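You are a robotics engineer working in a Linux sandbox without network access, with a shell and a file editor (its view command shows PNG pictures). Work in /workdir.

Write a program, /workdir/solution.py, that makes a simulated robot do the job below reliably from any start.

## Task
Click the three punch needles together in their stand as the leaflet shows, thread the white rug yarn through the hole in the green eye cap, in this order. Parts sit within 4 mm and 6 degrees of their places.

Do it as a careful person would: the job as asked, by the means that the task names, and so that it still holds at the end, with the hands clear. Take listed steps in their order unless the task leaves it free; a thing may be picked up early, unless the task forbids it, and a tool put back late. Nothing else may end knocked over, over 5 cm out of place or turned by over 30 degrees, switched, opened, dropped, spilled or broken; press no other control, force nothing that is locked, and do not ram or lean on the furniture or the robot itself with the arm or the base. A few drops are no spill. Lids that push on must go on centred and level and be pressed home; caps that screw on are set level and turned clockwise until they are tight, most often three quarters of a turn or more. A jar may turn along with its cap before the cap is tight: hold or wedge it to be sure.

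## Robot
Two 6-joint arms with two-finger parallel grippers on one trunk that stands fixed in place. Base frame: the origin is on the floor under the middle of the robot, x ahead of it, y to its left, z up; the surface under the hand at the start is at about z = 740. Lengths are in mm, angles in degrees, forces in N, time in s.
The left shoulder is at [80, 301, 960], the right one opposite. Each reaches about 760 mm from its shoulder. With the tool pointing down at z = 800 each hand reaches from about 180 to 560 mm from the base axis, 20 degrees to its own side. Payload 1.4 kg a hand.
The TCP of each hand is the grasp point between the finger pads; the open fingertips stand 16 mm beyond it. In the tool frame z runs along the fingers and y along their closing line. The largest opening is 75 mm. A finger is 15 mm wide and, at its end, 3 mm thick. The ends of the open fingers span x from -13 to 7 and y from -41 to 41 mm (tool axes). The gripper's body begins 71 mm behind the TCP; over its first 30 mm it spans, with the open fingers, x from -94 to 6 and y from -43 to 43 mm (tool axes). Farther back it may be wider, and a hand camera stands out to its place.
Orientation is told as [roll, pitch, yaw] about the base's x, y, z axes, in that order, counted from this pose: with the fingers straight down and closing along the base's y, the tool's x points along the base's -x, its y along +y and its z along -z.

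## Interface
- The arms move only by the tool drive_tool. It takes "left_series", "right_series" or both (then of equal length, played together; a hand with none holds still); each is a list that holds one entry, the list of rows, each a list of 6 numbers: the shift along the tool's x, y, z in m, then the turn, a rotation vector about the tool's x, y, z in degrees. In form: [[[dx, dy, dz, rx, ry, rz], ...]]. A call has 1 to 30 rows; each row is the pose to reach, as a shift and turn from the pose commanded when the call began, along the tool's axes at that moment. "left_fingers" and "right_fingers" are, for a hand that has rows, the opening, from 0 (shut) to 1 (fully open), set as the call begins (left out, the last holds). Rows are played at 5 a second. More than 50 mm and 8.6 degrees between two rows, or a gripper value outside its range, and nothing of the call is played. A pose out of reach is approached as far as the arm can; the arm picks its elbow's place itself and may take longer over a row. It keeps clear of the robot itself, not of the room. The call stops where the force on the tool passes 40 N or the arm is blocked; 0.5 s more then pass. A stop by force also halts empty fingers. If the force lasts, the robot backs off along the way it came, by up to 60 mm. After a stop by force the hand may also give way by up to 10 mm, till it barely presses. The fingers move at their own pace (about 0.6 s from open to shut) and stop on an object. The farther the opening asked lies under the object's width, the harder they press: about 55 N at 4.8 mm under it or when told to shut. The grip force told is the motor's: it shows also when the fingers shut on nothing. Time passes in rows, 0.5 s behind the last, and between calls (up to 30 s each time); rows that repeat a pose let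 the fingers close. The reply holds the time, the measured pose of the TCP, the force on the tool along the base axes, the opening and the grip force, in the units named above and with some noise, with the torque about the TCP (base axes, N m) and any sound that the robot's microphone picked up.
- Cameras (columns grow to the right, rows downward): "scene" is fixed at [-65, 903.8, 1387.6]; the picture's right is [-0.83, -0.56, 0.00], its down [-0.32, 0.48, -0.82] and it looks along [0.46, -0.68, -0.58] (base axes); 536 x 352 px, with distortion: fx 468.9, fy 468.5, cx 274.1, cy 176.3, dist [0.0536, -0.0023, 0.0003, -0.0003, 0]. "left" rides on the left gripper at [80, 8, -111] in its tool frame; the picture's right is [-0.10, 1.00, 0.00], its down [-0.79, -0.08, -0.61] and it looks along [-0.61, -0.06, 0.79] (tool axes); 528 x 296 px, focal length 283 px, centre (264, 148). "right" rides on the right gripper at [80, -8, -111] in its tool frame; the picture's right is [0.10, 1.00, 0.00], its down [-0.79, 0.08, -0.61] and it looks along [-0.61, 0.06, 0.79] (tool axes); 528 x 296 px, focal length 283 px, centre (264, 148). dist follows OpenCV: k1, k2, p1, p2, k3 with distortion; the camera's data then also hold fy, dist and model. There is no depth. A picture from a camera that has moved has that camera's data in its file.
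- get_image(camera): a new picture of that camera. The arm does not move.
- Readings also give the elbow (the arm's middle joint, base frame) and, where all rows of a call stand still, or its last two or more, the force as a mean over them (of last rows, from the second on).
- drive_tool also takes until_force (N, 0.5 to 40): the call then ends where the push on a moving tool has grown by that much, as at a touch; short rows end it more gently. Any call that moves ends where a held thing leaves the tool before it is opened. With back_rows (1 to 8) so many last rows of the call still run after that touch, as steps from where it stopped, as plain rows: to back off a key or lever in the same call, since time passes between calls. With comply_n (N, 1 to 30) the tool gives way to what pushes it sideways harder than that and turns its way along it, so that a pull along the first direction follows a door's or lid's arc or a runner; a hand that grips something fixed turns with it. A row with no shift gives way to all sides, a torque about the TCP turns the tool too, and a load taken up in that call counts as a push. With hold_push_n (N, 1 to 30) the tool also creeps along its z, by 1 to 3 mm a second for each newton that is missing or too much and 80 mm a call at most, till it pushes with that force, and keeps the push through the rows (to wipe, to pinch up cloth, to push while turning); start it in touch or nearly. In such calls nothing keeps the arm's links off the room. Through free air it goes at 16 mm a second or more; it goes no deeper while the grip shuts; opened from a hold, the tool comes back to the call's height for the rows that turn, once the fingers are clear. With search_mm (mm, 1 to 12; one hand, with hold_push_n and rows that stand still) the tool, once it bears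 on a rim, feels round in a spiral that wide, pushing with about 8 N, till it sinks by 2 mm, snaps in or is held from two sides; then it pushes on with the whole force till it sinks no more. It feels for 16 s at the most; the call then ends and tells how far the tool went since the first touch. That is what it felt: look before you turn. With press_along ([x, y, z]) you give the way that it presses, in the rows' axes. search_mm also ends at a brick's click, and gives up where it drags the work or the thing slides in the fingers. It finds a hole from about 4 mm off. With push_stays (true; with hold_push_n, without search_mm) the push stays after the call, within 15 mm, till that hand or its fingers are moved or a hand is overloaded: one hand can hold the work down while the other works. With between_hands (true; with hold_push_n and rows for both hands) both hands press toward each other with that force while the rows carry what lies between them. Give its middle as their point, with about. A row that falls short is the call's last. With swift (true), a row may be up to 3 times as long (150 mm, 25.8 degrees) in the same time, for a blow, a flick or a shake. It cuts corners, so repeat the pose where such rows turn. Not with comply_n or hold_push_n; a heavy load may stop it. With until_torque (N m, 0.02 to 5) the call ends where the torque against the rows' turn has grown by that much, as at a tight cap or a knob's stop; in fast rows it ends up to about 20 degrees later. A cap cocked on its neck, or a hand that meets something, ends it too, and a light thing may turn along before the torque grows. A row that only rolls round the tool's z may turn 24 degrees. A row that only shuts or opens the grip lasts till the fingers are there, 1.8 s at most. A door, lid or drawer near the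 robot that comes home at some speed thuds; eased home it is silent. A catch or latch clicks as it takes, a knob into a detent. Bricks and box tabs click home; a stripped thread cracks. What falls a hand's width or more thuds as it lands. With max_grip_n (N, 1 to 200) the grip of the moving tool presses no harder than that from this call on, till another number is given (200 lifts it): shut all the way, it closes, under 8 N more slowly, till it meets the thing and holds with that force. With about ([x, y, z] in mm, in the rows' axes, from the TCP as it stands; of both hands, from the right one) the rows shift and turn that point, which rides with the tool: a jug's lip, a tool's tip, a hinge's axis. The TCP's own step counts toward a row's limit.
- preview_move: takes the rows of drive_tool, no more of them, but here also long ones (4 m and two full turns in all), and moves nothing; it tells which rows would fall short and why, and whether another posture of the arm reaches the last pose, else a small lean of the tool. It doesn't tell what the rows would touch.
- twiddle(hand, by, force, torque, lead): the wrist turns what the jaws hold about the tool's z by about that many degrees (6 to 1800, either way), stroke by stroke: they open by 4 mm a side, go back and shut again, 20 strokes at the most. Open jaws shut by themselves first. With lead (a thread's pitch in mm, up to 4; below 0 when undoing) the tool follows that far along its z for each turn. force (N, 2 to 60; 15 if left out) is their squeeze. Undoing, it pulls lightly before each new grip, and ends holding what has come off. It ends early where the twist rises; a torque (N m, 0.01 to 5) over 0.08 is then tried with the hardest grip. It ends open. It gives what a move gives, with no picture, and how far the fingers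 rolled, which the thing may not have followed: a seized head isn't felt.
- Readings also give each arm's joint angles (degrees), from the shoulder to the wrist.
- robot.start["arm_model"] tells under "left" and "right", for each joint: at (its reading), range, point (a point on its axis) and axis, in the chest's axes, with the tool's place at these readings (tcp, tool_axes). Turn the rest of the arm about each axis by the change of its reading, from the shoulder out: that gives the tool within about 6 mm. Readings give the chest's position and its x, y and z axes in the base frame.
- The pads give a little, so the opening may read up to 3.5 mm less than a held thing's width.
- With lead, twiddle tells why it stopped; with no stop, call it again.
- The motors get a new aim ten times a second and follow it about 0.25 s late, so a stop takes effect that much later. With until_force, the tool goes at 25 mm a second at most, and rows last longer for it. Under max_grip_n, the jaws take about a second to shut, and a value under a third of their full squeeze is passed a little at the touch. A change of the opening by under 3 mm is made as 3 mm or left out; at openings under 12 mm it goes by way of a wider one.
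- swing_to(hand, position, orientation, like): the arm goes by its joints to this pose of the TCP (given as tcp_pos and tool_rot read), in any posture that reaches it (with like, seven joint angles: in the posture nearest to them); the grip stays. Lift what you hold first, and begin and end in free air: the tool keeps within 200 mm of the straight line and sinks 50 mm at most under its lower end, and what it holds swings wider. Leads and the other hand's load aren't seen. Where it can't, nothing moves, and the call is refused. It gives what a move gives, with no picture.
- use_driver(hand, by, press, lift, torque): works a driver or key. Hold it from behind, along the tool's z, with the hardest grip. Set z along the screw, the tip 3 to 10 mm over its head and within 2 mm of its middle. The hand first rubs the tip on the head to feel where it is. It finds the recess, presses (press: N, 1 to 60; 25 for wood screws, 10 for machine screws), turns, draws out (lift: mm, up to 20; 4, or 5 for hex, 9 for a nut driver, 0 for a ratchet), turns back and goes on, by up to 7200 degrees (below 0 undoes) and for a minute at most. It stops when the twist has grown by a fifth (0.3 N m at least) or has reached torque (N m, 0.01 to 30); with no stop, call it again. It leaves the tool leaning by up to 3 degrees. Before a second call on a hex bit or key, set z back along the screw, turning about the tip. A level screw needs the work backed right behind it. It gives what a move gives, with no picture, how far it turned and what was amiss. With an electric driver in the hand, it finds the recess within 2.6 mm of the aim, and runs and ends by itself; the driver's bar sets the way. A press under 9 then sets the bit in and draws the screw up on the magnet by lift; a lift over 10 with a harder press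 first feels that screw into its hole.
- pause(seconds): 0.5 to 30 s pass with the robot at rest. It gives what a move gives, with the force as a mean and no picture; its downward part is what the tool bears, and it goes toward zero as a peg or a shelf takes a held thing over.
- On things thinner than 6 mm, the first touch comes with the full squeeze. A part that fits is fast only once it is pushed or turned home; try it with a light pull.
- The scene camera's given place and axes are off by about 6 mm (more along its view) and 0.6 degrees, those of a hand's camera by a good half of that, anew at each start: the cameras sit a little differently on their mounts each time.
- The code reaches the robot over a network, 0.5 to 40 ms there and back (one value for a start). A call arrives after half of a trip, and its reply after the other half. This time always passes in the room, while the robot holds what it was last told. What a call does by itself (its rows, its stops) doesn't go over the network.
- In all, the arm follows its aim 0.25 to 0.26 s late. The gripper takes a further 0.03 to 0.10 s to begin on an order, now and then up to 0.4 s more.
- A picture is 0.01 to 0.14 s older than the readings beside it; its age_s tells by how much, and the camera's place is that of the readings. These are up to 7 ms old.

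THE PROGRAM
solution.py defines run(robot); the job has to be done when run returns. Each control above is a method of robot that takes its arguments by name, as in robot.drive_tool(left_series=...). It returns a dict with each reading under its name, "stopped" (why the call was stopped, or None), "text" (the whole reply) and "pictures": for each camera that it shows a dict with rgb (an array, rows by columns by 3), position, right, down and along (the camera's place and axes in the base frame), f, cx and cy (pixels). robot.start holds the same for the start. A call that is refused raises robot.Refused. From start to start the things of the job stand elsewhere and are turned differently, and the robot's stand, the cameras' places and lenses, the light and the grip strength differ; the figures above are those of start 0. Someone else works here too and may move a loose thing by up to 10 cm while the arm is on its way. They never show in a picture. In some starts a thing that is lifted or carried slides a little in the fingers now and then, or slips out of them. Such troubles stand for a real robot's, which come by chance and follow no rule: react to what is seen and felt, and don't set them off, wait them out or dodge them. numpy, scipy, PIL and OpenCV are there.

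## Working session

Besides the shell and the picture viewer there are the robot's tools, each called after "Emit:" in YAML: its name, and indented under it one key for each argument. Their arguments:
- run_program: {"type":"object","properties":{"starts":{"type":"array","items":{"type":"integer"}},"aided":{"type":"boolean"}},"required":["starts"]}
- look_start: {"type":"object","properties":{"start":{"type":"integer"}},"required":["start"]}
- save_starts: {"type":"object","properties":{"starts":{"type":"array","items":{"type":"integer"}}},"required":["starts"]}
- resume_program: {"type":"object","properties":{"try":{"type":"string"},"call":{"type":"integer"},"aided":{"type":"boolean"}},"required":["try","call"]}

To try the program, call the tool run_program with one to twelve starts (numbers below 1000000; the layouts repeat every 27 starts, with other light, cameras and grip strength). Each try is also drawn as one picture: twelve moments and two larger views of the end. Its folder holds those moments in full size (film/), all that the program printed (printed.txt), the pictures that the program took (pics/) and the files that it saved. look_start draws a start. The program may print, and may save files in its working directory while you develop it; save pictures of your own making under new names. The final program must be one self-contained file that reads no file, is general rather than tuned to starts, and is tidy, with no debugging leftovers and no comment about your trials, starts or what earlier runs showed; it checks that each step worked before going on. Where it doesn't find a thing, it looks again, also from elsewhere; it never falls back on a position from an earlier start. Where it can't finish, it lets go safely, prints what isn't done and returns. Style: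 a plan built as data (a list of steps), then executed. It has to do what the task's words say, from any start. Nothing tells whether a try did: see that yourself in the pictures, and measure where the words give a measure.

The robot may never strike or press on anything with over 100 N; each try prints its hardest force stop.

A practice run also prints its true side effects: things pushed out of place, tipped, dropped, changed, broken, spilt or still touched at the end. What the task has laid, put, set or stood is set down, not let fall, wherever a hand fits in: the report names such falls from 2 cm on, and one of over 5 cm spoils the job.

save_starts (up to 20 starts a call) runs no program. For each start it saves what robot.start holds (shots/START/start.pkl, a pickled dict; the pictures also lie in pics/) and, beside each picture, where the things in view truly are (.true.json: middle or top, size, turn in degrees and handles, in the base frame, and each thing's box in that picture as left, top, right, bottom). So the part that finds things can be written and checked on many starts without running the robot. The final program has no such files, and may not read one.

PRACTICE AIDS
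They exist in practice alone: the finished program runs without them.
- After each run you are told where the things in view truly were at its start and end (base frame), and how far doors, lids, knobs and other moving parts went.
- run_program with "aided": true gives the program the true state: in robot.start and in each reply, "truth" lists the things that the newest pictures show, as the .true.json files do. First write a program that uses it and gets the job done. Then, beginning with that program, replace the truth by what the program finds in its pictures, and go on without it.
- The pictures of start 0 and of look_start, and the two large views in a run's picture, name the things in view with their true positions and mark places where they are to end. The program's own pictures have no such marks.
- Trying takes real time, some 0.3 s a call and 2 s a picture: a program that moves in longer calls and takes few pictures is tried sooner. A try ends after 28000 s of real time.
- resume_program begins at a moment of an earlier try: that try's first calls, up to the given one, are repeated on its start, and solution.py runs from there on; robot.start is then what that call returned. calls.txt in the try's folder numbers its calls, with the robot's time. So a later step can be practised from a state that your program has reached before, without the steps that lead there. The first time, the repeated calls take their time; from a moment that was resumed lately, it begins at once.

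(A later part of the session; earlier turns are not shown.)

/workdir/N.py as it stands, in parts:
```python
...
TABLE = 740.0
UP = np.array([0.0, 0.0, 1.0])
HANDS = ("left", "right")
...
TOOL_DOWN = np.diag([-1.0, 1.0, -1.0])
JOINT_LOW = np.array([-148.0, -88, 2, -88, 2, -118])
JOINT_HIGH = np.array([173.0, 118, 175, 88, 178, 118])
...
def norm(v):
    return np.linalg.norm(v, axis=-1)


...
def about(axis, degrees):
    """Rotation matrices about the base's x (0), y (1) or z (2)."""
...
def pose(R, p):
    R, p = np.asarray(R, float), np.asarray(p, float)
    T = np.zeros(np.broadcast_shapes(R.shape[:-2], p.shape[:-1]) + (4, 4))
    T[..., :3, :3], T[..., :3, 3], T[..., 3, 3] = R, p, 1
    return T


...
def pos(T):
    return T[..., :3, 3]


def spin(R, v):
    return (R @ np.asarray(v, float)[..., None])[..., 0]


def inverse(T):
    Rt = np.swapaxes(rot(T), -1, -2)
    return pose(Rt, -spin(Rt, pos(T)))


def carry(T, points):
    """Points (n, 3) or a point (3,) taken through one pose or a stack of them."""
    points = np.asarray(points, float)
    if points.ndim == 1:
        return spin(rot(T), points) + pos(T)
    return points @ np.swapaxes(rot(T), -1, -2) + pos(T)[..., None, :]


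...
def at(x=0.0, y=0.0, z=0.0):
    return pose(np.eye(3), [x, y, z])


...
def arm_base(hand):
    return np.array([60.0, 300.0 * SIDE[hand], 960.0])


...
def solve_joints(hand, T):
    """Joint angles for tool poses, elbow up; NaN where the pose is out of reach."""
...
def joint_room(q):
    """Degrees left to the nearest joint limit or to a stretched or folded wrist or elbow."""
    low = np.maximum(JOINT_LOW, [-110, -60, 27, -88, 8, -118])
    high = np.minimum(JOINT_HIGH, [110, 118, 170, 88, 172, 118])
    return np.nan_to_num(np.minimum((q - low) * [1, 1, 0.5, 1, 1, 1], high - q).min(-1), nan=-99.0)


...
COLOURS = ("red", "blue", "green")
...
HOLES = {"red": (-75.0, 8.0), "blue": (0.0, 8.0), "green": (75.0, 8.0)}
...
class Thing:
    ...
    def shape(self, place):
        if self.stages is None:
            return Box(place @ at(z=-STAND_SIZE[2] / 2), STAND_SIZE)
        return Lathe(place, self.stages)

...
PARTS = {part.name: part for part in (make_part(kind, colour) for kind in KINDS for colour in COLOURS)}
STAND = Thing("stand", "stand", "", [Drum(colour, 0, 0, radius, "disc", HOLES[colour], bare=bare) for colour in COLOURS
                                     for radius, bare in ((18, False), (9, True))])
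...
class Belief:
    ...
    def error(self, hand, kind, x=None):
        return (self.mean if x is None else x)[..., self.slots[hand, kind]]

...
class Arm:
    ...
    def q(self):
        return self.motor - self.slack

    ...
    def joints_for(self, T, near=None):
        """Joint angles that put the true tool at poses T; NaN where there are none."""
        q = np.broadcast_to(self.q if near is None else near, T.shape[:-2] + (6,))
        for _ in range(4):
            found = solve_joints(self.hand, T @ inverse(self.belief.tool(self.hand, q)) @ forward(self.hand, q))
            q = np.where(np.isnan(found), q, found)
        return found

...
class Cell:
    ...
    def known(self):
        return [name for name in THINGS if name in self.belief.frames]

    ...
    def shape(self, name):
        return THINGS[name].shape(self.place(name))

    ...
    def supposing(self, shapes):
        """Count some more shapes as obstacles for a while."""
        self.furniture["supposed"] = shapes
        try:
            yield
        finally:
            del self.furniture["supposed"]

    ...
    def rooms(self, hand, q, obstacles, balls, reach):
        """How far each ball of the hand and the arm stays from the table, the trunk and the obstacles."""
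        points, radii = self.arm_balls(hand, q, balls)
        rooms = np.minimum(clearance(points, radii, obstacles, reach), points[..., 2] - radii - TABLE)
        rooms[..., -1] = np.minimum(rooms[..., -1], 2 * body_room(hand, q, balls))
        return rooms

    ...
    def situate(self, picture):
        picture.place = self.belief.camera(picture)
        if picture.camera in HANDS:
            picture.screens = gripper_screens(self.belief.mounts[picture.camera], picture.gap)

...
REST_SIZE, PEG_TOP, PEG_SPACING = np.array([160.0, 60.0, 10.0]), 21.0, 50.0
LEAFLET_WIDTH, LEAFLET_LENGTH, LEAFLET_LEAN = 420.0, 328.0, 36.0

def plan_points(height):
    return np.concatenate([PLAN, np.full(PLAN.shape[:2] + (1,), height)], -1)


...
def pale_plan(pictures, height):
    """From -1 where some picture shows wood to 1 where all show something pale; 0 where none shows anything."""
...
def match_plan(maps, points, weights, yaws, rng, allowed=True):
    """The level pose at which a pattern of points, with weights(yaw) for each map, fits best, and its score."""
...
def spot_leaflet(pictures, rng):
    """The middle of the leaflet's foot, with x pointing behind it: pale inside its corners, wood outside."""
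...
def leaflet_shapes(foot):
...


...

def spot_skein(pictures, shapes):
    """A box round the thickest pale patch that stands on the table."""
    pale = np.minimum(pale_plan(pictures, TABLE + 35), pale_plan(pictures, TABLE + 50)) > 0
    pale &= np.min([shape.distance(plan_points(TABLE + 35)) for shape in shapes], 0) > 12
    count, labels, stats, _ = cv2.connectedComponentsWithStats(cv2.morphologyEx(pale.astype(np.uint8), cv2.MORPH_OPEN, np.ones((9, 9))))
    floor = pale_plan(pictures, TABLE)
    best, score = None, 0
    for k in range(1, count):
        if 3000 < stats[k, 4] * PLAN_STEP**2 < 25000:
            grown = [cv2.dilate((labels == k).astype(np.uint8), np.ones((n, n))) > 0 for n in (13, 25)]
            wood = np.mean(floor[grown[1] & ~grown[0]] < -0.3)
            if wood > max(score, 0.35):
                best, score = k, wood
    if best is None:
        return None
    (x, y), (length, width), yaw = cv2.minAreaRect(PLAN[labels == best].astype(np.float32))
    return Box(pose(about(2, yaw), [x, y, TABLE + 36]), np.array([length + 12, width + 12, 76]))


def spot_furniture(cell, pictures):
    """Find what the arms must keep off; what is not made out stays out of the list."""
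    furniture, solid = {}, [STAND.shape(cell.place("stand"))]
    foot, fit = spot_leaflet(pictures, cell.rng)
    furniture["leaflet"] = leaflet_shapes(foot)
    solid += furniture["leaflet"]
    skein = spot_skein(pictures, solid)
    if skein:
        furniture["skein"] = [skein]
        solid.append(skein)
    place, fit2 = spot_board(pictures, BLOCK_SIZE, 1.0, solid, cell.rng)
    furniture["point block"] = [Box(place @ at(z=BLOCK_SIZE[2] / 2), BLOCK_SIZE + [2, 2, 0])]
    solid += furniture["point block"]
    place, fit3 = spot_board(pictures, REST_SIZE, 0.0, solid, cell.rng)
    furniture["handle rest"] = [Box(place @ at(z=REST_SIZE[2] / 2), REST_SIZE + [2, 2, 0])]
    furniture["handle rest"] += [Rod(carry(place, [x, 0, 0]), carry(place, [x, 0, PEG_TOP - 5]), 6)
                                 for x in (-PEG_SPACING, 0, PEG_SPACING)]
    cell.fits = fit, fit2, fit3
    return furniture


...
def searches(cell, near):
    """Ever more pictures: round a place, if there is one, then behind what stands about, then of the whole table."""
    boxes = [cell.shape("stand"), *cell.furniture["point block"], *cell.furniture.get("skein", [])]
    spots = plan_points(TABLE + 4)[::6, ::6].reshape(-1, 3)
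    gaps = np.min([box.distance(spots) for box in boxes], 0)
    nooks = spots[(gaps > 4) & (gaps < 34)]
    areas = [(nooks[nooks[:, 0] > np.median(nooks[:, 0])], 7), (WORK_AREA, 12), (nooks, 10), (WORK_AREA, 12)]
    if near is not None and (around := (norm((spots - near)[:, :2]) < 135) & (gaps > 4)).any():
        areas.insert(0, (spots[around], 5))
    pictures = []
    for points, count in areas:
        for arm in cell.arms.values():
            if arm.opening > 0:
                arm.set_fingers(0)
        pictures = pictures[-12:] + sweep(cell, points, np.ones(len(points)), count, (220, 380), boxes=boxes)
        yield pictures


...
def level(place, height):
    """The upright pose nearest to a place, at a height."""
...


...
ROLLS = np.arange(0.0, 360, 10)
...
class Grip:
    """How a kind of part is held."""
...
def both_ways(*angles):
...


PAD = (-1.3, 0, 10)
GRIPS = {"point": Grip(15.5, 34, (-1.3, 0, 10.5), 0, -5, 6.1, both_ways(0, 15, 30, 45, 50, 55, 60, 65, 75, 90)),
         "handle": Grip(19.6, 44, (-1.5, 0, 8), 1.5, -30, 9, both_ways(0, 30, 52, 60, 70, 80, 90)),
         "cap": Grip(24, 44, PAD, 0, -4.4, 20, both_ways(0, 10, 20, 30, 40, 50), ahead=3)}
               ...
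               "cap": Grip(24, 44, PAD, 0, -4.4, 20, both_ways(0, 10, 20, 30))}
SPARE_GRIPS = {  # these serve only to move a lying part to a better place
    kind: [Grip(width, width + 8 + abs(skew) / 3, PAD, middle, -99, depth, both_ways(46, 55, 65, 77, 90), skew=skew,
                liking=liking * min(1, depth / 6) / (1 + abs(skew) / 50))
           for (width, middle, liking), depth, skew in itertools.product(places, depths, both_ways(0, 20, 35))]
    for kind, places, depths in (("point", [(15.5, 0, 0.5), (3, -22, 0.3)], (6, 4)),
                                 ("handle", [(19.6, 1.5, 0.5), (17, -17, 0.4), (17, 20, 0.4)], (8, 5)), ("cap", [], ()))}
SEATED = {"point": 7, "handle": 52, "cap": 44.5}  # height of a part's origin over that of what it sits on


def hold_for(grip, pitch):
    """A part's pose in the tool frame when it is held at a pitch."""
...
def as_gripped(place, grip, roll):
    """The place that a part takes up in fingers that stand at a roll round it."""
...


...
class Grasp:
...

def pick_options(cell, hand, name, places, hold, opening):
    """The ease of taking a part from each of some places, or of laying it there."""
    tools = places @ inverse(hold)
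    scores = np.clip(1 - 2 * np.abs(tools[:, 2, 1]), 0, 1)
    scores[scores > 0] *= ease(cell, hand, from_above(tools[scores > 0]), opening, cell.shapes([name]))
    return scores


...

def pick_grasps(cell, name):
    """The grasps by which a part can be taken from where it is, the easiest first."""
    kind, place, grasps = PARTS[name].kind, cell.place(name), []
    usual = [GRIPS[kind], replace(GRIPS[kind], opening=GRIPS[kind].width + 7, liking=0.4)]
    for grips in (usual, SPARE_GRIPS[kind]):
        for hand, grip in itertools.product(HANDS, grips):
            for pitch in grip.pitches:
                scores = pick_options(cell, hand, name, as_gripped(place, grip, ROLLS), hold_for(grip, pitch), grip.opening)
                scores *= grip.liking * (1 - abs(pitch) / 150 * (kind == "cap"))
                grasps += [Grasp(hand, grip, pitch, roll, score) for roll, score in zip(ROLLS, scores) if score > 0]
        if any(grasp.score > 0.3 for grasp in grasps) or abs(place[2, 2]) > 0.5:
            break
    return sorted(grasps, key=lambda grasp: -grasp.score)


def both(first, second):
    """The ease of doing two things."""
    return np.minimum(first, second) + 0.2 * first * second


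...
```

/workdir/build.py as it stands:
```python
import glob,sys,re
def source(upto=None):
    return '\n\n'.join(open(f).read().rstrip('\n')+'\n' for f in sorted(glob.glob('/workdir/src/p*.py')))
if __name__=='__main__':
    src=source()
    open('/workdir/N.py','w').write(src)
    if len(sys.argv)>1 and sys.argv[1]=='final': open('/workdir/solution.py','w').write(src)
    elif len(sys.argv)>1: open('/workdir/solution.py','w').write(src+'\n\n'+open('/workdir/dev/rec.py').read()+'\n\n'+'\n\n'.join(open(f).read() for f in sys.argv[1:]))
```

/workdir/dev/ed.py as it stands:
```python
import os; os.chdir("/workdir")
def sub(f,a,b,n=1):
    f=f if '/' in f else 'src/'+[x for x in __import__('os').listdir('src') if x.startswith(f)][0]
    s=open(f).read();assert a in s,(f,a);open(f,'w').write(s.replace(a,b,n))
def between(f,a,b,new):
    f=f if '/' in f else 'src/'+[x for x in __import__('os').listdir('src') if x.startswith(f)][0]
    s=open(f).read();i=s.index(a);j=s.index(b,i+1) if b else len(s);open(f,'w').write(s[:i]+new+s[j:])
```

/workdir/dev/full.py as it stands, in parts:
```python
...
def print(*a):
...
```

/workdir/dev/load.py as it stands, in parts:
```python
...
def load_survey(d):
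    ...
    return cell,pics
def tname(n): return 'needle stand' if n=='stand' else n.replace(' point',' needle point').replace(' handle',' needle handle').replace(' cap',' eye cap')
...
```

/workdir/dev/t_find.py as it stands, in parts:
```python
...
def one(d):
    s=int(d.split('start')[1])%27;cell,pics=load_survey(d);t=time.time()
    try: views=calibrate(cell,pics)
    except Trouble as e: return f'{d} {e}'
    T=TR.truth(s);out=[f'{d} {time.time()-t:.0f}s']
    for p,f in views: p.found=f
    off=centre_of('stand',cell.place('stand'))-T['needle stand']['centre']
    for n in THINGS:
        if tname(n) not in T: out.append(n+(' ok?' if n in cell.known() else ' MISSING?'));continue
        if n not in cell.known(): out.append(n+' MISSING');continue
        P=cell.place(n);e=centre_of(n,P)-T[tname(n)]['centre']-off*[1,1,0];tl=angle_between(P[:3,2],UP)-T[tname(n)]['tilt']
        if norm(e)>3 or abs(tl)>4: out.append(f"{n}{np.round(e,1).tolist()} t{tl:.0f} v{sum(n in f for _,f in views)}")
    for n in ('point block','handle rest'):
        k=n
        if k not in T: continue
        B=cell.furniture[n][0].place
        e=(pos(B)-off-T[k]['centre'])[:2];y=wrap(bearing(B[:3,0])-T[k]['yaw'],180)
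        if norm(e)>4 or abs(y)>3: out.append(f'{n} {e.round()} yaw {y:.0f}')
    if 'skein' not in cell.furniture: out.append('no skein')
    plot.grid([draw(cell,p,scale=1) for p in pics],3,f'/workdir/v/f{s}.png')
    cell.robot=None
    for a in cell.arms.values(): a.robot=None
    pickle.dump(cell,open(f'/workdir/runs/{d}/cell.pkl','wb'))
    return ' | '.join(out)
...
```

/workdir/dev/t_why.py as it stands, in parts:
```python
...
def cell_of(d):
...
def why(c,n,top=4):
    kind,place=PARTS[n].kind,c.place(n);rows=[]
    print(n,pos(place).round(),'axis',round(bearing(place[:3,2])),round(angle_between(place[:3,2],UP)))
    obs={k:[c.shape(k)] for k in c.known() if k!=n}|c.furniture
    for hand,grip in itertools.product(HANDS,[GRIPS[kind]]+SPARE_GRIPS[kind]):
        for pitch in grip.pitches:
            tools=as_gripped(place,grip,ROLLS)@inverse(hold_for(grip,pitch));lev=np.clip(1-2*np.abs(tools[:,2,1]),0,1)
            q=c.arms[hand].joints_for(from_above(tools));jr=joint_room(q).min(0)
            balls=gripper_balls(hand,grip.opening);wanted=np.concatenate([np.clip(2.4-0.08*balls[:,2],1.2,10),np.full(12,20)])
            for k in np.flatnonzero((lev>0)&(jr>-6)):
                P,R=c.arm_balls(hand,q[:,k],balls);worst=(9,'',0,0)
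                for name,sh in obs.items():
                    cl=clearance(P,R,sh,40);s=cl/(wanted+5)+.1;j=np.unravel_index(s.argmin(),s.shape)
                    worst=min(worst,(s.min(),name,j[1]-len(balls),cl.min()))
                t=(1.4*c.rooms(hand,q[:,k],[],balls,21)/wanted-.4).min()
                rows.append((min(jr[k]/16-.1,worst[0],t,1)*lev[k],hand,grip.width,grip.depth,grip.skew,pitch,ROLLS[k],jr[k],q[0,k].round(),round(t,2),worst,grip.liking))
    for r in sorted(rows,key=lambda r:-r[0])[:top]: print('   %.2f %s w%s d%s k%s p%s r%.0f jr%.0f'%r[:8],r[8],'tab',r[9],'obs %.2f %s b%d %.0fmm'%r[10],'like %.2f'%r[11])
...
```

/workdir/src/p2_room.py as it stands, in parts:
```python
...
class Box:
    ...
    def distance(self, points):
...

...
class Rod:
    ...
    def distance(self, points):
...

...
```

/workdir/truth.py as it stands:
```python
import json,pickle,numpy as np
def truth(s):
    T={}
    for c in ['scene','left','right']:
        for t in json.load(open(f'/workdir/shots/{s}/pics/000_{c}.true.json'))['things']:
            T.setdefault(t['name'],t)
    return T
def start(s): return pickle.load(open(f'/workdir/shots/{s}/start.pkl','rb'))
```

View /workdir/v/m.png

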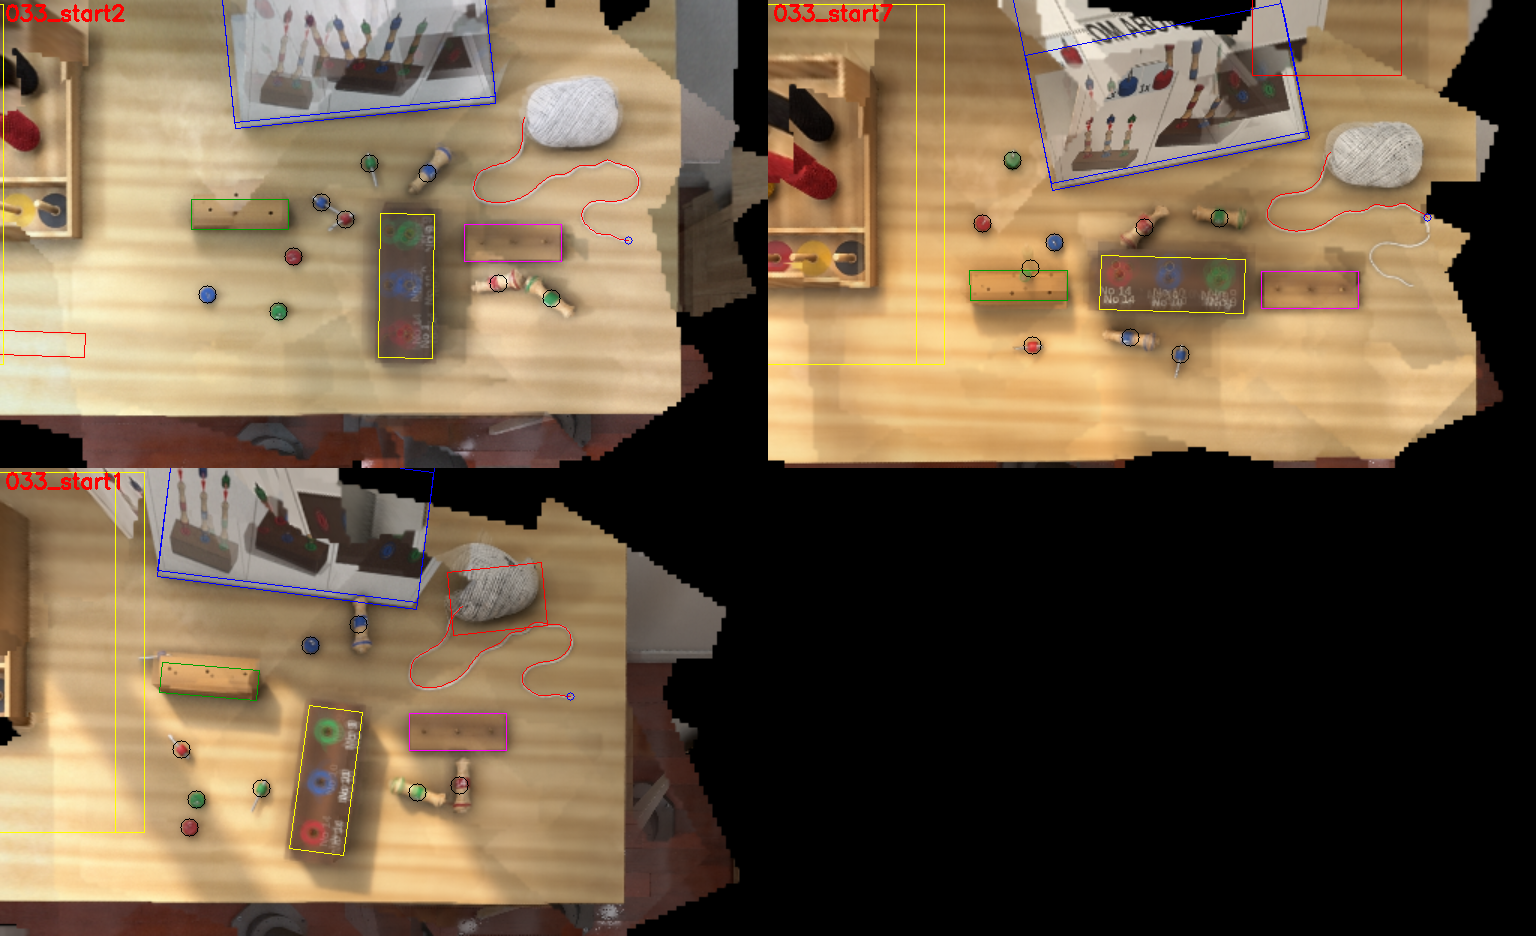

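```bash
cd /workdir/dev; export OMP_NUM_THREADS=1 OPENBLAS_NUM_THREADS=1; python3 - <<'E'
from load import *
for s in range(27):
    T=TR.truth(s);out=[]
    for n in PARTS:
        if tname(n) not in T: out.append(n+'?');continue
        c=np.array(T[tname(n)]['centre']);d=min(norm((c-arm_base(h))[:2]) for h in HANDS)
        if d>535: out.append(f'{n[0]}{n.split()[1][0]} ({c[0]:.0f},{c[1]:.0f}) {d:.0f}')
    st=T['needle stand'];sk=T.get('rug wool skein')
    print(s,'st',np.round(st['centre'][:2]).astype(int),round(st['yaw']),'|',*out)
print(TR.truth(0)['rug wool skein'],TR.truth(2)['rug wool skein'])
print([ (np.round(TR.truth(s)['rug wool skein']['centre'][:2]).astype(int).tolist(),round(TR.truth(s)['rug wool skein']['yaw'])) for s in range(27) if 'rug wool skein' in TR.truth(s)])
E
sed -n 1,151p ../src/pb_yarn.py
```

```text
0 st [514 172] 98 |
1 st [450 218] -7 | bp (653,502) 626 bh (707,165) 661 bc (675,244) 618
2 st [460  79] -1 | bp (594,211) 541 gp (652,135) 615 bh (647,43) 641
3 st [359 187] -53 | gp (611,508) 589
4 st [347 202] 12 | rh (574,-9) 591 gc (559,50) 558
5 st [446 230] -90 | bp (554,544) 551 rh (566,115) 539
6 st [446 130] -90 | rp (630,407) 580 bh (533,-15) 552
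7 st [491  80] -92 | rh (585,125) 553 gh (601,1) 618 rc (595,395) 543 gc (699,345) 641
8 st [342 175] 76 | rp (695,449) 652 bp (565,529) 554 rh (695,63) 678 bh (585,171) 541
9 st [437 170] -89 | rc (554,535) 547
10 st [422  63] 162 | red point? rh (619,-101) 593 rc (682,302) 622 gc (568,-75) 556
11 st [446 130] -90 | rp (622,71) 607
12 st [456 236] -87 | gc (585,168) 541
13 st [489 185] -18 | rp (606,441) 564 bc (614,340) 555
14 st [517 127] 1 | rp (686,212) 632 gp (721,421) 672 rc (605,25) 610
15 st [546 180] -90 | rp (628,142) 590 bh (665,316) 605 gh (633,77) 615
16 st [494  86] -84 | rc (655,38) 650 gc (712,451) 669
17 st [496 130] -90 | rh (607,122) 575 gh (604,-10) 616 rc (616,252) 558
18 st [496 230] -90 | gh (600,129) 566 rc (592,484) 563
19 st [446 230] -90 | bc (591,492) 565
20 st [398 307] 17 | rc (613,435) 569 gc (681,152) 638
21 st [506  77] -87 | gc (607,-1) 623
22 st [469 236] -90 |
23 st [461 169] -179 | rp (707,236) 650 bh (639,307) 579 bc (649,604) 663 gc (637,97) 612
24 st [437 133] -87 | rh (590,115) 561 rc (622,343) 564 gc (604,177) 558
25 st [496 280] -90 | rp (573,512) 555 bp (607,235) 551 gp (607,424) 561 gh (615,157) 573
26 st [373 335] 83 | rp (576,456) 539
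# ---------------------------------------------------------------- finding the yarn

YARN_LEVEL = TABLE + 1.5


def strands(picture, width):
    """From 0 to 1, where a picture shows a white line on something darker, about so many pixels wide."""
    blue = cv2.GaussianBlur(picture.rgb[..., 2], (0, 0), 0.25 * width)
    size = 2 * round(width) + 3
    ground = cv2.morphologyEx(blue, cv2.MORPH_OPEN, cv2.getStructuringElement(cv2.MORPH_ELLIPSE, (size, size)))
    return np.clip(2.5 * (blue - ground) / (ground + 25) - 0.15, 0, 1) * paleness(picture) ** 0.5


def follow_strand(value, start, direction, step, most=1000.0):
    """Points along a line on the table, as far as value(points) shows it."""
    path, turns = [start], np.arange(-44.0, 45, 4)
    while len(path) * step < most:
        ways = heading(direction + turns)
        values = value(path[-1] + ways[:, None] * step * np.array([0.7, 1.2, 1.8, 2.5])[:, None])
        k = np.argmax(values.mean(-1) * (1 - (turns / 90) ** 2))
        if values[k].max() < 0.22:
            break
        path.append(path[-1] + step * ways[k])
        direction += turns[k]
    path = np.array(path)
    return path[:1 + max([0, *np.flatnonzero(value(path) > 0.22)])]


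def strand_through(value, seed, step):
    """The whole line that passes through a point."""
    directions = np.arange(0.0, 180, 10)
    probes = seed + heading(directions)[:, None] * step * np.linspace(-3, 3, 9)[:, None]
    direction = directions[value(probes).mean(-1).argmax()]
    return np.vstack([follow_strand(value, seed, direction + 180, step)[:0:-1], follow_strand(value, seed, direction, step)])


def spot_yarn(pictures, shapes):
    """The yarn on the table as a line of points that begins at its free end, or None."""
    total = weights = 0
    for picture in pictures:
        line, weight = in_plan(picture, strands(picture, 2.5), YARN_LEVEL, shapes)
        total, weights = total + weight**2 * line, weights + weight**2
    wood = pale_plan(pictures, TABLE) < -0.2
    plan = (total / (weights + 0.002) * (ndimage.uniform_filter(1.0 * wood, 9) > 0.3)).astype(np.float32)
    plan = np.pad(plan[1:-1, 1:-1], 1)

    def value(points):
        return lookup(plan, (points[..., :2] - PLAN_CORNER) / PLAN_STEP)

    fresh, ends = cv2.GaussianBlur(plan, (0, 0), 1.0), []
    while fresh.max() > 0.2:
        seed = plan_points(YARN_LEVEL).reshape(-1, 3)[fresh.argmax()]
        line = strand_through(value, seed, 4.0)
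        for cell in np.round((line[:, :2] - PLAN_CORNER) / PLAN_STEP).astype(int):
            cv2.circle(fresh, tuple(map(int, cell)), 3, 0, -1)
        for way in (line, line[::-1]) if len(line) > 20 else ():
            ahead = way[0] + heading(bearing(way[0] - way[3]) + np.arange(-60, 61, 15)) * np.array([[[10]], [[20]], [[30]]])
            clear = lookup(wood.astype(np.float32), (ahead[..., :2] - PLAN_CORNER) / PLAN_STEP).mean()
            ends.append((clear**2 * value(way).sum(), way))
    return max(ends, key=lambda end: end[0])[1] if ends else None


def point_along(line, distance):
    lengths = np.concatenate([[0], np.cumsum(norm(np.diff(line, axis=0)))])
    return np.stack([np.interp(distance, lengths, column) for column in line.T], -1)


def length_of(line):
    return norm(np.diff(line, axis=0)).sum()


def retrace(picture, line):
    """A line on the table as a close picture of its beginning shows it, or None."""
    image = strands(picture, 3 * picture.f[0] / norm(picture.local(line[0])))

    def value(points):
        return lookup(image, picture.project(points)) * picture.shows(points)

    near, far = point_along(line, [15, 40])
    shifts = np.array(list(itertools.product(range(-12, 13), range(-12, 13), [0])))
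    fits = value(point_along(line, np.arange(15, 41, 2.5)) + shifts[:, None]).mean(-1) / (1 + norm(shifts) / 40)
    seed = point_along(line, 27) + shifts[fits.argmax()]
    found = strand_through(value, seed, 1.5)
    if length_of(found) < 35:
        return None
    k = norm(found - seed).argmin()
    found = found if np.gradient(found, axis=0)[k] @ (far - near) > 0 else found[::-1]
    return np.vstack([found, line[norm(line - found[-1]).argmin() + 2:]]) if norm(line - found[-1]).min() < 8 else found


def find_yarn(cell):
    """Trace the yarn from close above until its end stays where it was seen before."""
    near = None if cell.yarn is None else cell.yarn[0]
    guesses = (spot_yarn(pictures, [cell.shape("stand")]) for pictures in searches(cell, near))
    for line in itertools.chain([cell.yarn], guesses):
        for _ in range(4):
            if line is None:
                break
            end, picture = line[0], cell.view(point_along(line, 15), (0, 25))
            line = retrace(picture, line)
            if line is not None and norm(line[0] - end) < 15 and picture.shows(line[0], 15):
                cell.yarn = line
                return
    raise Trouble("the end of the yarn is not to be found")


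def yarn_likeness(pictures, points):
    """From 0 to 1, how well the pictures agree on yarn at points in space; before a pale ground they cannot tell."""
    value = 1
    for picture in pictures:
        width = 3 * picture.f[0] / norm(picture.local(points.reshape(-1, 3).mean(0)))
        blind = cv2.blur(paleness(picture) * np.clip((picture.rgb.min(-1) - 60) / 100, 0, 1), (5 * round(width) + 1,) * 2)
        image = np.maximum(cv2.GaussianBlur(strands(picture, width), (0, 0), 0.25 * width), np.clip(blind - 0.4, 0, 0.25))
        value = value * np.where(picture.shows(points), lookup(image, picture.project(points)), 0.25) ** (1 / len(pictures))
    return value


def grid(lengths, reach):
    across = np.arange(-reach, reach + 0.1, 0.5)
    return np.stack(np.meshgrid(lengths, across, across, indexing="ij"), -1)


def trace_end(pictures, root, reach=14.0):
    """The yarn in space, a point for each millimetre along the x of root, from near its origin to the tip."""
    local = grid(np.arange(55.0), reach)
    value = yarn_likeness(pictures, carry(root, local))
    bends = -0.03 * np.sum(np.square(np.mgrid[-3:4, -3:4]), 0)
    totals = [-0.15 * np.sum(local[0] ** 2, -1)]
    for layer in value[1:]:
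        totals.append(ndimage.grey_dilation(totals[-1], structure=bends, mode="constant", cval=-99) + layer - 0.35)
    cells = [np.unravel_index(np.argmax(totals), value.shape)]
    while cells[0][0] > 0:
        x, y, z = cells[0]
        dy, dz = np.unravel_index(np.argmax(np.pad(totals[x - 1], 3, constant_values=-99)[y:y + 7, z:z + 7] + bends), (7, 7))
        cells.insert(0, (x - 1, y + dy - 3, z + dz - 3))
    line = local[tuple(np.transpose(cells))]
    line[:, 1:] = ndimage.gaussian_filter1d(line[:, 1:], 1.0, axis=0, mode="nearest")
    return carry(root, line)


def watch(cell, target, way, hands):
    """Two pictures of a spot, square to a direction and to each other, with nothing pale behind it."""
    pale = cell.furniture.get("leaflet", []) + cell.furniture.get("skein", [])

    def plain(sights):
        behind = target + sights[:, None] * np.arange(0.0, 330, 10)[:, None]
        return np.clip(clearance(behind, 0, pale, 25).min(-1) / 25, 0.1, 1) * (1 - (sights @ way) ** 2) ** 2

    first = cell.view(target, (0, 62), hands, plain)
    normal = unit(np.cross(target - pos(first.place), way))
    return [first, cell.view(target, (0, 62), (first.camera,), lambda sights: plain(sights) * np.minimum(np.abs(sights @ normal), 0.85) ** 2)]Traceback (most recent call last):
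  File "<stdin>", line 10, in <module>
KeyError: 'rug wool skein'
```

```bash
cd /workdir/dev; export OMP_NUM_THREADS=1 OPENBLAS_NUM_THREADS=1; python3 - <<'E'
from t_why import *
print(TR.truth(0)['rug wool skein'])
print([ (s,np.round(TR.truth(s)['rug wool skein']['centre'][:2]).astype(int).tolist(),round(TR.truth(s)['rug wool skein']['yaw'])) for s in range(27) if 'rug wool skein' in TR.truth(s)])
print([ (s,round(TR.truth(s)['point block']['centre'][1]),round(max(v['centre'][1] for k,v in TR.truth(s).items() if 'needle' in k or 'cap' in k))) for s in range(27) if 'point block' in TR.truth(s)])
# least outward tilt needed, by distance and wrist roll
for d in (580,600,620,640,660,680):
    row=[]
    for q6 in (0,30,60,90,110):
        t=np.arange(0,70.);R=about(1,-t)@about(2,q6)@TOOL_DOWN
        T=pose(R,np.array([60+d,300,TABLE+10.])-spin(R,[0,0,10.]));q=solve_joints('left',T);ok=q[:,2]>42
        row.append(int(t[ok][0]) if ok.any() else -1)
    print(d,row)
ims=[]
for d in ('033_start2','033_start7','033_start1','033_start4'):
    c=cell_of(d);_,pics=load_survey(d)
    for p in pics: c.situate(p)
    a=np.minimum(pale_plan(pics,TABLE+35),pale_plan(pics,TABLE+50));ims.append(np.rot90(((a+1)*127).astype(np.uint8)[::-1]))
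cv2.imwrite('/workdir/v/m.png',np.vstack([np.hstack(ims[:2]),np.hstack(ims[2:])]))
E
```

```text
{'name': 'rug wool skein', 'centre': [610.0, -134.0, 775.0], 'size': [147.0, 78.0, 70.0], 'yaw': -60.0, 'tilt': 0, 'foot_top_z': [740.0, 810.0], 'box': [275, 83, 296, 121]}
[(0, [610, -134], -60), (4, [702, -175], -90), (5, [335, -161], 4), (6, [590, -206], -95), (9, [617, -184], -65), (10, [620, -369], -167), (11, [610, -241], -91), (13, [654, -150], -92), (17, [659, -185], -104), (18, [629, -71], -104), (19, [648, -67], -128), (20, [623, -24], -141), (22, [646, -143], -88), (23, [648, -60], -24), (24, [613, -219], -113)]
[(0, 405, 600), (2, 355, 410), (3, 405, 530), (4, 405, 534), (5, 455, 544), (6, 355, 407), (7, 338, 395), (8, 399, 529), (9, 405, 535), (10, 240, 391), (11, 355, 505), (12, 455, 595), (13, 427, 568), (14, 355, 549), (15, 405, 464), (16, 305, 451), (17, 355, 485), (18, 455, 526), (19, 455, 619), (20, 505, 567), (21, 305, 406), (22, 455, 596), (23, 455, 604), (24, 366, 398), (25, 505, 529), (26, 481, 559)]
580 [24, 23, 20, 15, 11]
600 [29, 28, 24, 20, 16]
620 [34, 32, 29, 24, 21]
640 [39, 37, 34, 29, 26]
660 [44, 43, 40, 35, 31]
680 [49, 48, 45, 41, 37]
```

View /workdir/v/m.png

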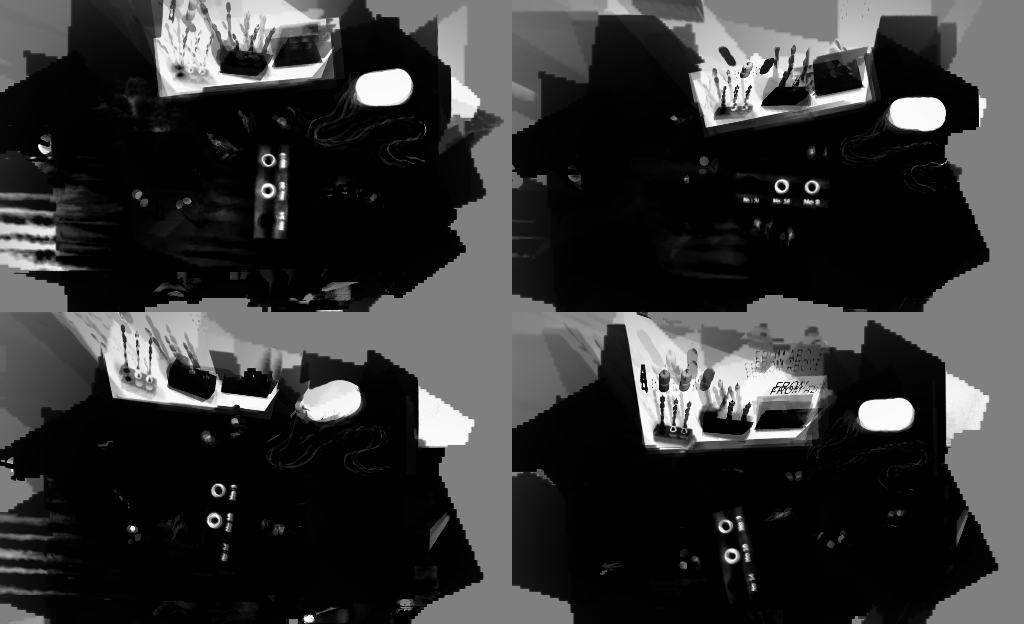

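```bash
cd /workdir/dev; export OMP_NUM_THREADS=1 OPENBLAS_NUM_THREADS=1; python3 - <<'E'
from ed import *
between('p8_a','def spot_skein','def spot_furniture','''def spot_skein(pictures, shapes, rng):
    """The skein by its plan at half its height: pale inside, wood round it."""
    pale = np.minimum(pale_plan(pictures, TABLE + 35), pale_plan(pictures, TABLE + 50))
    length, width, _ = SKEIN_SIZE
    points = np.array(list(itertools.product(np.arange(-100.0, 101, 5), repeat=2)))
    out = np.hypot(np.maximum(np.abs(points[:, 0]) - (length - width) / 2, 0), points[:, 1]) - width / 2
    inside, outside = points[out < -3], points[(out > 5) & (out < 25)]
    weights = np.concatenate([np.full((len(some), 1), sign / len(some)) for some, sign in ((inside, 0.5), (outside, -0.5))])
    allowed = np.min([shape.distance(plan_points(TABLE + 35)) for shape in shapes], 0) > 25
    return match_plan(pale[..., None], np.vstack([inside, outside]), lambda yaw: weights, range(0, 180, 10), rng, allowed)


''')
between('p8_a','def spot_furniture','    place, fit2','''def spot_furniture(cell, pictures):
    """Find what the arms must keep off."""
    furniture, solid = {}, [STAND.shape(cell.place("stand"))]
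    foot, fit = spot_leaflet(pictures, cell.rng)
    furniture["leaflet"] = leaflet_shapes(foot)
    solid += furniture["leaflet"]
    place, fit1 = spot_skein(pictures, solid, cell.rng)
    furniture["skein"] = [Box(place @ at(z=SKEIN_SIZE[2] / 2), SKEIN_SIZE + 6)]
    solid += furniture["skein"]
''')
sub('p8_a','cell.fits = fit, fit2, fit3','cell.fits = fit, fit1, fit2, fit3')
sub('p8_a','LEAFLET_WIDTH, LEAFLET_LENGTH, LEAFLET_LEAN =','SKEIN_SIZE = np.array([147.0, 78.0, 70.0])\nLEAFLET_WIDTH, LEAFLET_LENGTH, LEAFLET_LEAN =')
sub('p8_s','''*cell.furniture["point block"], *cell.furniture.get("skein", [])]''','''*cell.furniture["point block"], *cell.furniture["skein"]]''')
sub('pb','''cell.furniture.get("leaflet", []) + cell.furniture.get("skein", [])''','''cell.furniture["leaflet"] + cell.furniture["skein"]''')
sub('dev/t_find.py',"for n in ('point block','handle rest'):\n        k=n\n","for n in ('point block','handle rest','skein'):\n        k=n.replace('skein','rug wool skein')\n")
sub('dev/t_find.py',"if 'skein' not in cell.furniture: out.append('no skein')","out.append(str(np.round(cell.fits,2)))")
between('p9','SPARE_GRIPS = {','SEATED =','''SPARE_GRIPS = {  # these serve only to move a lying part to a better place
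    kind: sorted((Grip(width, (width + 8) / math.cos(math.radians(skew)) + abs(skew) / 3.3, PAD, middle, -99, depth,
                       both_ways(43, 49, 56, 65, 77, 90), skew=skew, liking=liking * min(1, depth / 6) / (1 + abs(skew) / 40))
                  for (width, middle, liking), depth, skew in itertools.product(places, depths, both_ways(0, 15, 30, 45))),
                 key=lambda grip: -grip.liking)
    for kind, places, depths in (("point", [(15.5, 0, 0.5), (3, -21, 0.4)], (6, 4, 3)),
                                 ("handle", [(19.6, 1.5, 0.5), (17, -17, 0.45), (17, 20, 0.45)], (8, 5, 3.3)), ("cap", [], ()))}
''')
sub('p9','scores = np.clip(1 - 2 * np.abs(tools[:, 2, 1]), 0, 1)','scores = np.clip(1 - np.abs(tools[:, 2, 1]) / math.sin(math.radians(lean)), 0, 1)')
sub('p9','def pick_options(cell, hand, name, places, hold, opening):\n    """The ease of taking a part from each of some places, or of laying it there."""','def pick_options(cell, hand, name, places, hold, opening, lean=30):\n    """The ease of taking a part from each of some places, or of laying it there, with the jaws less than lean off level."""')
between('p9','def pick_grasps','def both(','''def pick_grasps(cell, name):
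    """The grasps by which a part can be taken from where it is, the easiest first."""
    kind, place, grasps = PARTS[name].kind, cell.place(name), []
    usual = [GRIPS[kind], replace(GRIPS[kind], opening=GRIPS[kind].width + 7, liking=0.4)]
    for grip in usual + (SPARE_GRIPS[kind] if abs(place[2, 2]) < 0.5 else []):
        spare = grip not in usual
        if spare and any(grasp.score > 0.6 * grip.liking for grasp in grasps):
            break
        rolls = np.arange(0.0, 360, 5) if spare else ROLLS
        holds = np.array([hold_for(grip, pitch) for pitch in grip.pitches]).repeat(len(rolls), 0)
        pitches, rolls = np.repeat(grip.pitches, len(rolls)), np.tile(rolls, len(grip.pitches))
        for hand in HANDS:
            scores = pick_options(cell, hand, name, as_gripped(place, grip, rolls), holds, grip.opening, 60 if spare else 30)
            scores *= grip.liking * (1 - np.abs(pitches) / 150 * (kind == "cap"))
            grasps += [Grasp(hand, grip, *values) for values in zip(pitches, rolls, scores) if values[-1] > 0]
    return sorted(grasps, key=lambda grasp: -grasp.score)


''')
E
cd ..; python3 build.py; cd dev; timeout 570 python3 t_find.py $(ls -d ../runs/033*/survey.pkl ../runs/031_start0/survey.pkl | cut -d/ -f3); cat > t_reach.py <<'E'
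from t_why import *
def one(d):
    c=cell_of(d);out=[]
    say=lambda g:f'{g[0].score:.2f} {g[0].hand[0]} w{g[0].grip.width} d{g[0].grip.depth} k{g[0].grip.skew} p{g[0].pitch} r{g[0].roll:.0f}' if g else '---'
    for n in PARTS:
        if n not in c.known(): out.append(f'{n} ?');continue
        t=time.time();g=pick_grasps(c,n)
        feet=[carry(c.place("stand"),[*HOLES[k],0]) for k in COLOURS if not n.startswith(k) or n.endswith('cap')]
        with c.supposing([Rod(f,f+110*UP,14) for f in feet]): l=pick_grasps(c,n) if not n.endswith('point') else g
        s=g[0].score if g else 0;sl=l[0].score if l else 0
        if min(s,sl)<.2: out.append(f'{n} {pos(c.place(n))[:2].round()} {say(g)} later {sl:.2f} {time.time()-t:.0f}s')
    return '\n   '.join([d]+out)
if __name__=='__main__':
    from multiprocessing import Pool
    for o in Pool(2).imap(one,[a.split('/')[-1] for a in sys.argv[1:]]): print(o)
E
python3 t_reach.py ../runs/033*
```

```text
031_start0 18s | skein [-4.  2.] yaw 1 | [0.87 0.97 0.59 0.32]
033_start1 17s | blue point MISSING | blue handle[3.1, -0.9, 0.6] t-7 v6 | [0.82 0.78 0.66 0.32]
033_start18 19s | skein [-5.  1.] yaw 1 | [0.85 0.94 0.65 0.36]
033_start2 20s | [0.87 0.92 0.49 0.37]
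033_start4 18s | [0.88 0.95 0.59 0.36]
033_start7 19s | green point[-0.2, 2.4, -0.2] t6 v8 | [0.89 0.96 0.57 0.33]
033_start9 18s | skein [-4.  0.] yaw 3 | [0.92 0.96 0.56 0.37]
033_start1
   blue point ?
   blue handle [697. 160.] 0.18 l w17 d8 k15 p-43 r90 later 0.18 2s
033_start18
   green handle [615. 128.] 0.16 l w19.6 d8 k0 p-90 r70 later 0.16 2s
033_start2
   red point [592. 182.] 0.13 l w3 d6 k-30 p-90 r95 later 0.13 1s
   blue point [620. 222.] 0.17 l w3 d6 k0 p-90 r80 later 0.17 0s
   green point [685. 142.] --- later 0.00 2s
   blue handle [668.  46.] 0.22 l w19.6 d8 k0 p-43 r95 later 0.14 2s
033_start4
033_start7
   red handle [578. 131.] 0.09 l w19.6 d8 k-45 p-90 r100 later 0.09 5s
033_start9
```

```bash
cd /workdir/dev; export OMP_NUM_THREADS=1 OPENBLAS_NUM_THREADS=1; python3 - <<'E'
from ed import *
sub('dev/t_why.py','lev=np.clip(1-2*np.abs(tools[:,2,1]),0,1)','lev=np.clip(1-np.abs(tools[:,2,1])/.866,0,1)')
sub('dev/t_why.py','min(jr[k]/16-.1,worst[0],t,1)*lev[k]','min(jr[k]/16-.1,worst[0],t,1)*(lev[k] if min(jr[k]/16-.1,worst[0],t)>0 else 1)')
sub('dev/t_why.py','(jr>-6)','(jr>-1)')
sub('dev/t_why.py','''t=(1.4*c.rooms(hand,q[:,k],[],balls,21)/wanted-.4).min()''','''t=(1.4*c.rooms(hand,q[:,k],[],balls,21)/wanted-.4).min(0);tb=t.argmin();t=t.min()''')
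sub('dev/t_why.py','round(t,2),worst',"(round(t,2).item(),balls[tb,:3].round().tolist() if tb<len(balls) else tb-len(balls)),worst")
E
python3 - <<'E'
from t_why import *
c=cell_of('033_start2');why(c,'green point',10)
E
```

```text
green point [685. 142. 748.] axis 15 90
   -2.33 left w3 d3 k30 p-90 r60 jr1 [  15.   66.   61.   30.   75. -117.] tab (-2.33, [-8.0, -13.0, 15.0]) obs 0.70 stand b-40 8mm like 0.11
   -3.34 left w3 d4 k30 p-90 r60 jr1 [  15.   66.   61.   30.   75. -117.] tab (-3.34, [-8.0, -13.0, 15.0]) obs 0.63 stand b-40 7mm like 0.15
   -4.20 left w3 d3 k30 p-90 r50 jr2 [  13.   62.   76.   10.   70. -116.] tab (-4.2, [-8.0, -13.0, 15.0]) obs -0.15 stand b-67 -3mm like 0.11
   -4.20 left w3 d3 k30 p90 r230 jr9 [ 6. 75. 47. 29. 66. 58.] tab (-4.2, [6.0, 13.0, 15.0]) obs 1.70 beyond b0 40mm like 0.11
   -4.35 left w3 d6 k30 p-90 r60 jr1 [  15.   67.   60.   30.   75. -117.] tab (-4.35, [-8.0, -13.0, 15.0]) obs 0.56 stand b-40 6mm like 0.23
   -4.48 left w3 d3 k45 p90 r240 jr6 [ 9. 75. 43. 38. 79. 71.] tab (-4.48, [6.0, 17.0, 15.0]) obs 1.70 beyond b0 40mm like 0.09
   -4.48 left w3 d3 k45 p-90 r60 jr16 [  17.   66.   62.   27.   83. -101.] tab (-4.48, [-8.0, -17.0, 15.0]) obs 0.01 stand b-87 -1mm like 0.09
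   -4.50 left w3 d3 k45 p-77 r60 jr12 [  13.   69.   55.   35.   69. -106.] tab (-4.5, [6.0, -17.0, 15.0]) obs 1.15 stand b-87 12mm like 0.09
   -4.53 left w3 d3 k45 p-65 r60 jr2 [   9.   77.   37.   51.   56. -111.] tab (-4.53, [6.0, -17.0, 15.0]) obs 1.70 beyond b0 40mm like 0.09
   -5.09 left w3 d4 k30 p-90 r50 jr3 [  13.   62.   76.   10.   70. -115.] tab (-5.09, [-8.0, -13.0, 15.0]) obs -0.19 stand b-67 -4mm like 0.15
```

```bash
cd /workdir/dev; export OMP_NUM_THREADS=1 OPENBLAS_NUM_THREADS=1; python3 - <<'E'
from t_why import *
c=cell_of('033_start2');n='green point';place=c.place(n)
print(c.belief.error('left','base').round(1) if hasattr(c.belief,'error') else '')
for grip in SPARE_GRIPS['point']:
    if grip.width==3 and grip.depth==6 and grip.skew in (-30,-15,0):
        for pitch in grip.pitches:
            for roll in (90,270):
                tool=as_gripped(place,grip,roll)@inverse(hold_for(grip,pitch));q=c.arms['left'].joints_for(tool)
                if tool[0,2]>.3: print(grip.skew,pitch,roll,pos(tool).round(),tool[:3,2].round(2),tool[:3,0].round(2),q.round(),joint_room(q).round())
print(JOINT_LOW,JOINT_HIGH)
E
```

```text
[ 2.   1.8 -0.1 -0.4 -0.7 -0. ]
[-148.  -88.    2.  -88.    2. -118.] [173. 118. 175.  88. 178. 118.]
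```

```bash
cd /workdir/dev; export OMP_NUM_THREADS=1 OPENBLAS_NUM_THREADS=1; python3 - <<'E'
from t_why import *
c=cell_of('033_start2');n='green point';place=c.place(n);print(place.round(2))
for grip in SPARE_GRIPS['point']:
    if grip.width==3 and grip.depth==6 and grip.skew in (-30,):
        for pitch in (-49,49):
            for roll in (0,90,180,270):
                tool=as_gripped(place,grip,roll)@inverse(hold_for(grip,pitch));q=c.arms['left'].joints_for(tool)
                print(grip.skew,pitch,roll,pos(tool).round(),tool[:3,2].round(2),tool[:3,0].round(2),q.round(),joint_room(q).round())
E
```

```text
[[ -0.26  -0.     0.96 685.03]
 [  0.96  -0.     0.26 141.56]
 [ -0.     1.     0.   747.92]
 [  0.     0.     0.     1.  ]]
-30 -49 0 [674. 143. 748.] [-0.83 -0.56 -0.  ] [ 0.56 -0.83  0.  ] [ 2. nan nan nan 53. 90.] -99.0
-30 -49 90 [672. 134. 757.] [-0.63  0.17 -0.76] [ 0.73 -0.19 -0.65] [  15.   nan   nan   nan   89. -180.] -99.0
-30 -49 180 [670. 125. 748.] [-0.44  0.9  -0.  ] [0.9  0.44 0.  ] [ 28.  nan  nan  nan 125. -90.] -99.0
-30 -49 270 [672. 134. 739.] [-0.64  0.17  0.75] [ 0.73 -0.19  0.66] [15. nan nan nan 89. -1.] -99.0
-30 49 0 [667. 124. 748.] [-0.44  0.9  -0.  ] [-0.9  -0.44 -0.  ] [ 23.  nan  nan  nan 130.  90.] -99.0
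-30 49 90 [670. 135. 737.] [-0.64  0.17  0.75] [-0.73  0.19 -0.66] [ 15.  nan  nan  nan  89. 179.] -99.0
-30 49 180 [673. 145. 748.] [-0.83 -0.56 -0.  ] [-0.56  0.83 -0.  ] [  7.  nan  nan  nan  48. -90.] -99.0
-30 49 270 [670. 135. 759.] [-0.63  0.17 -0.76] [-0.73  0.19  0.65] [15. nan nan nan 89.  0.] -99.0
```

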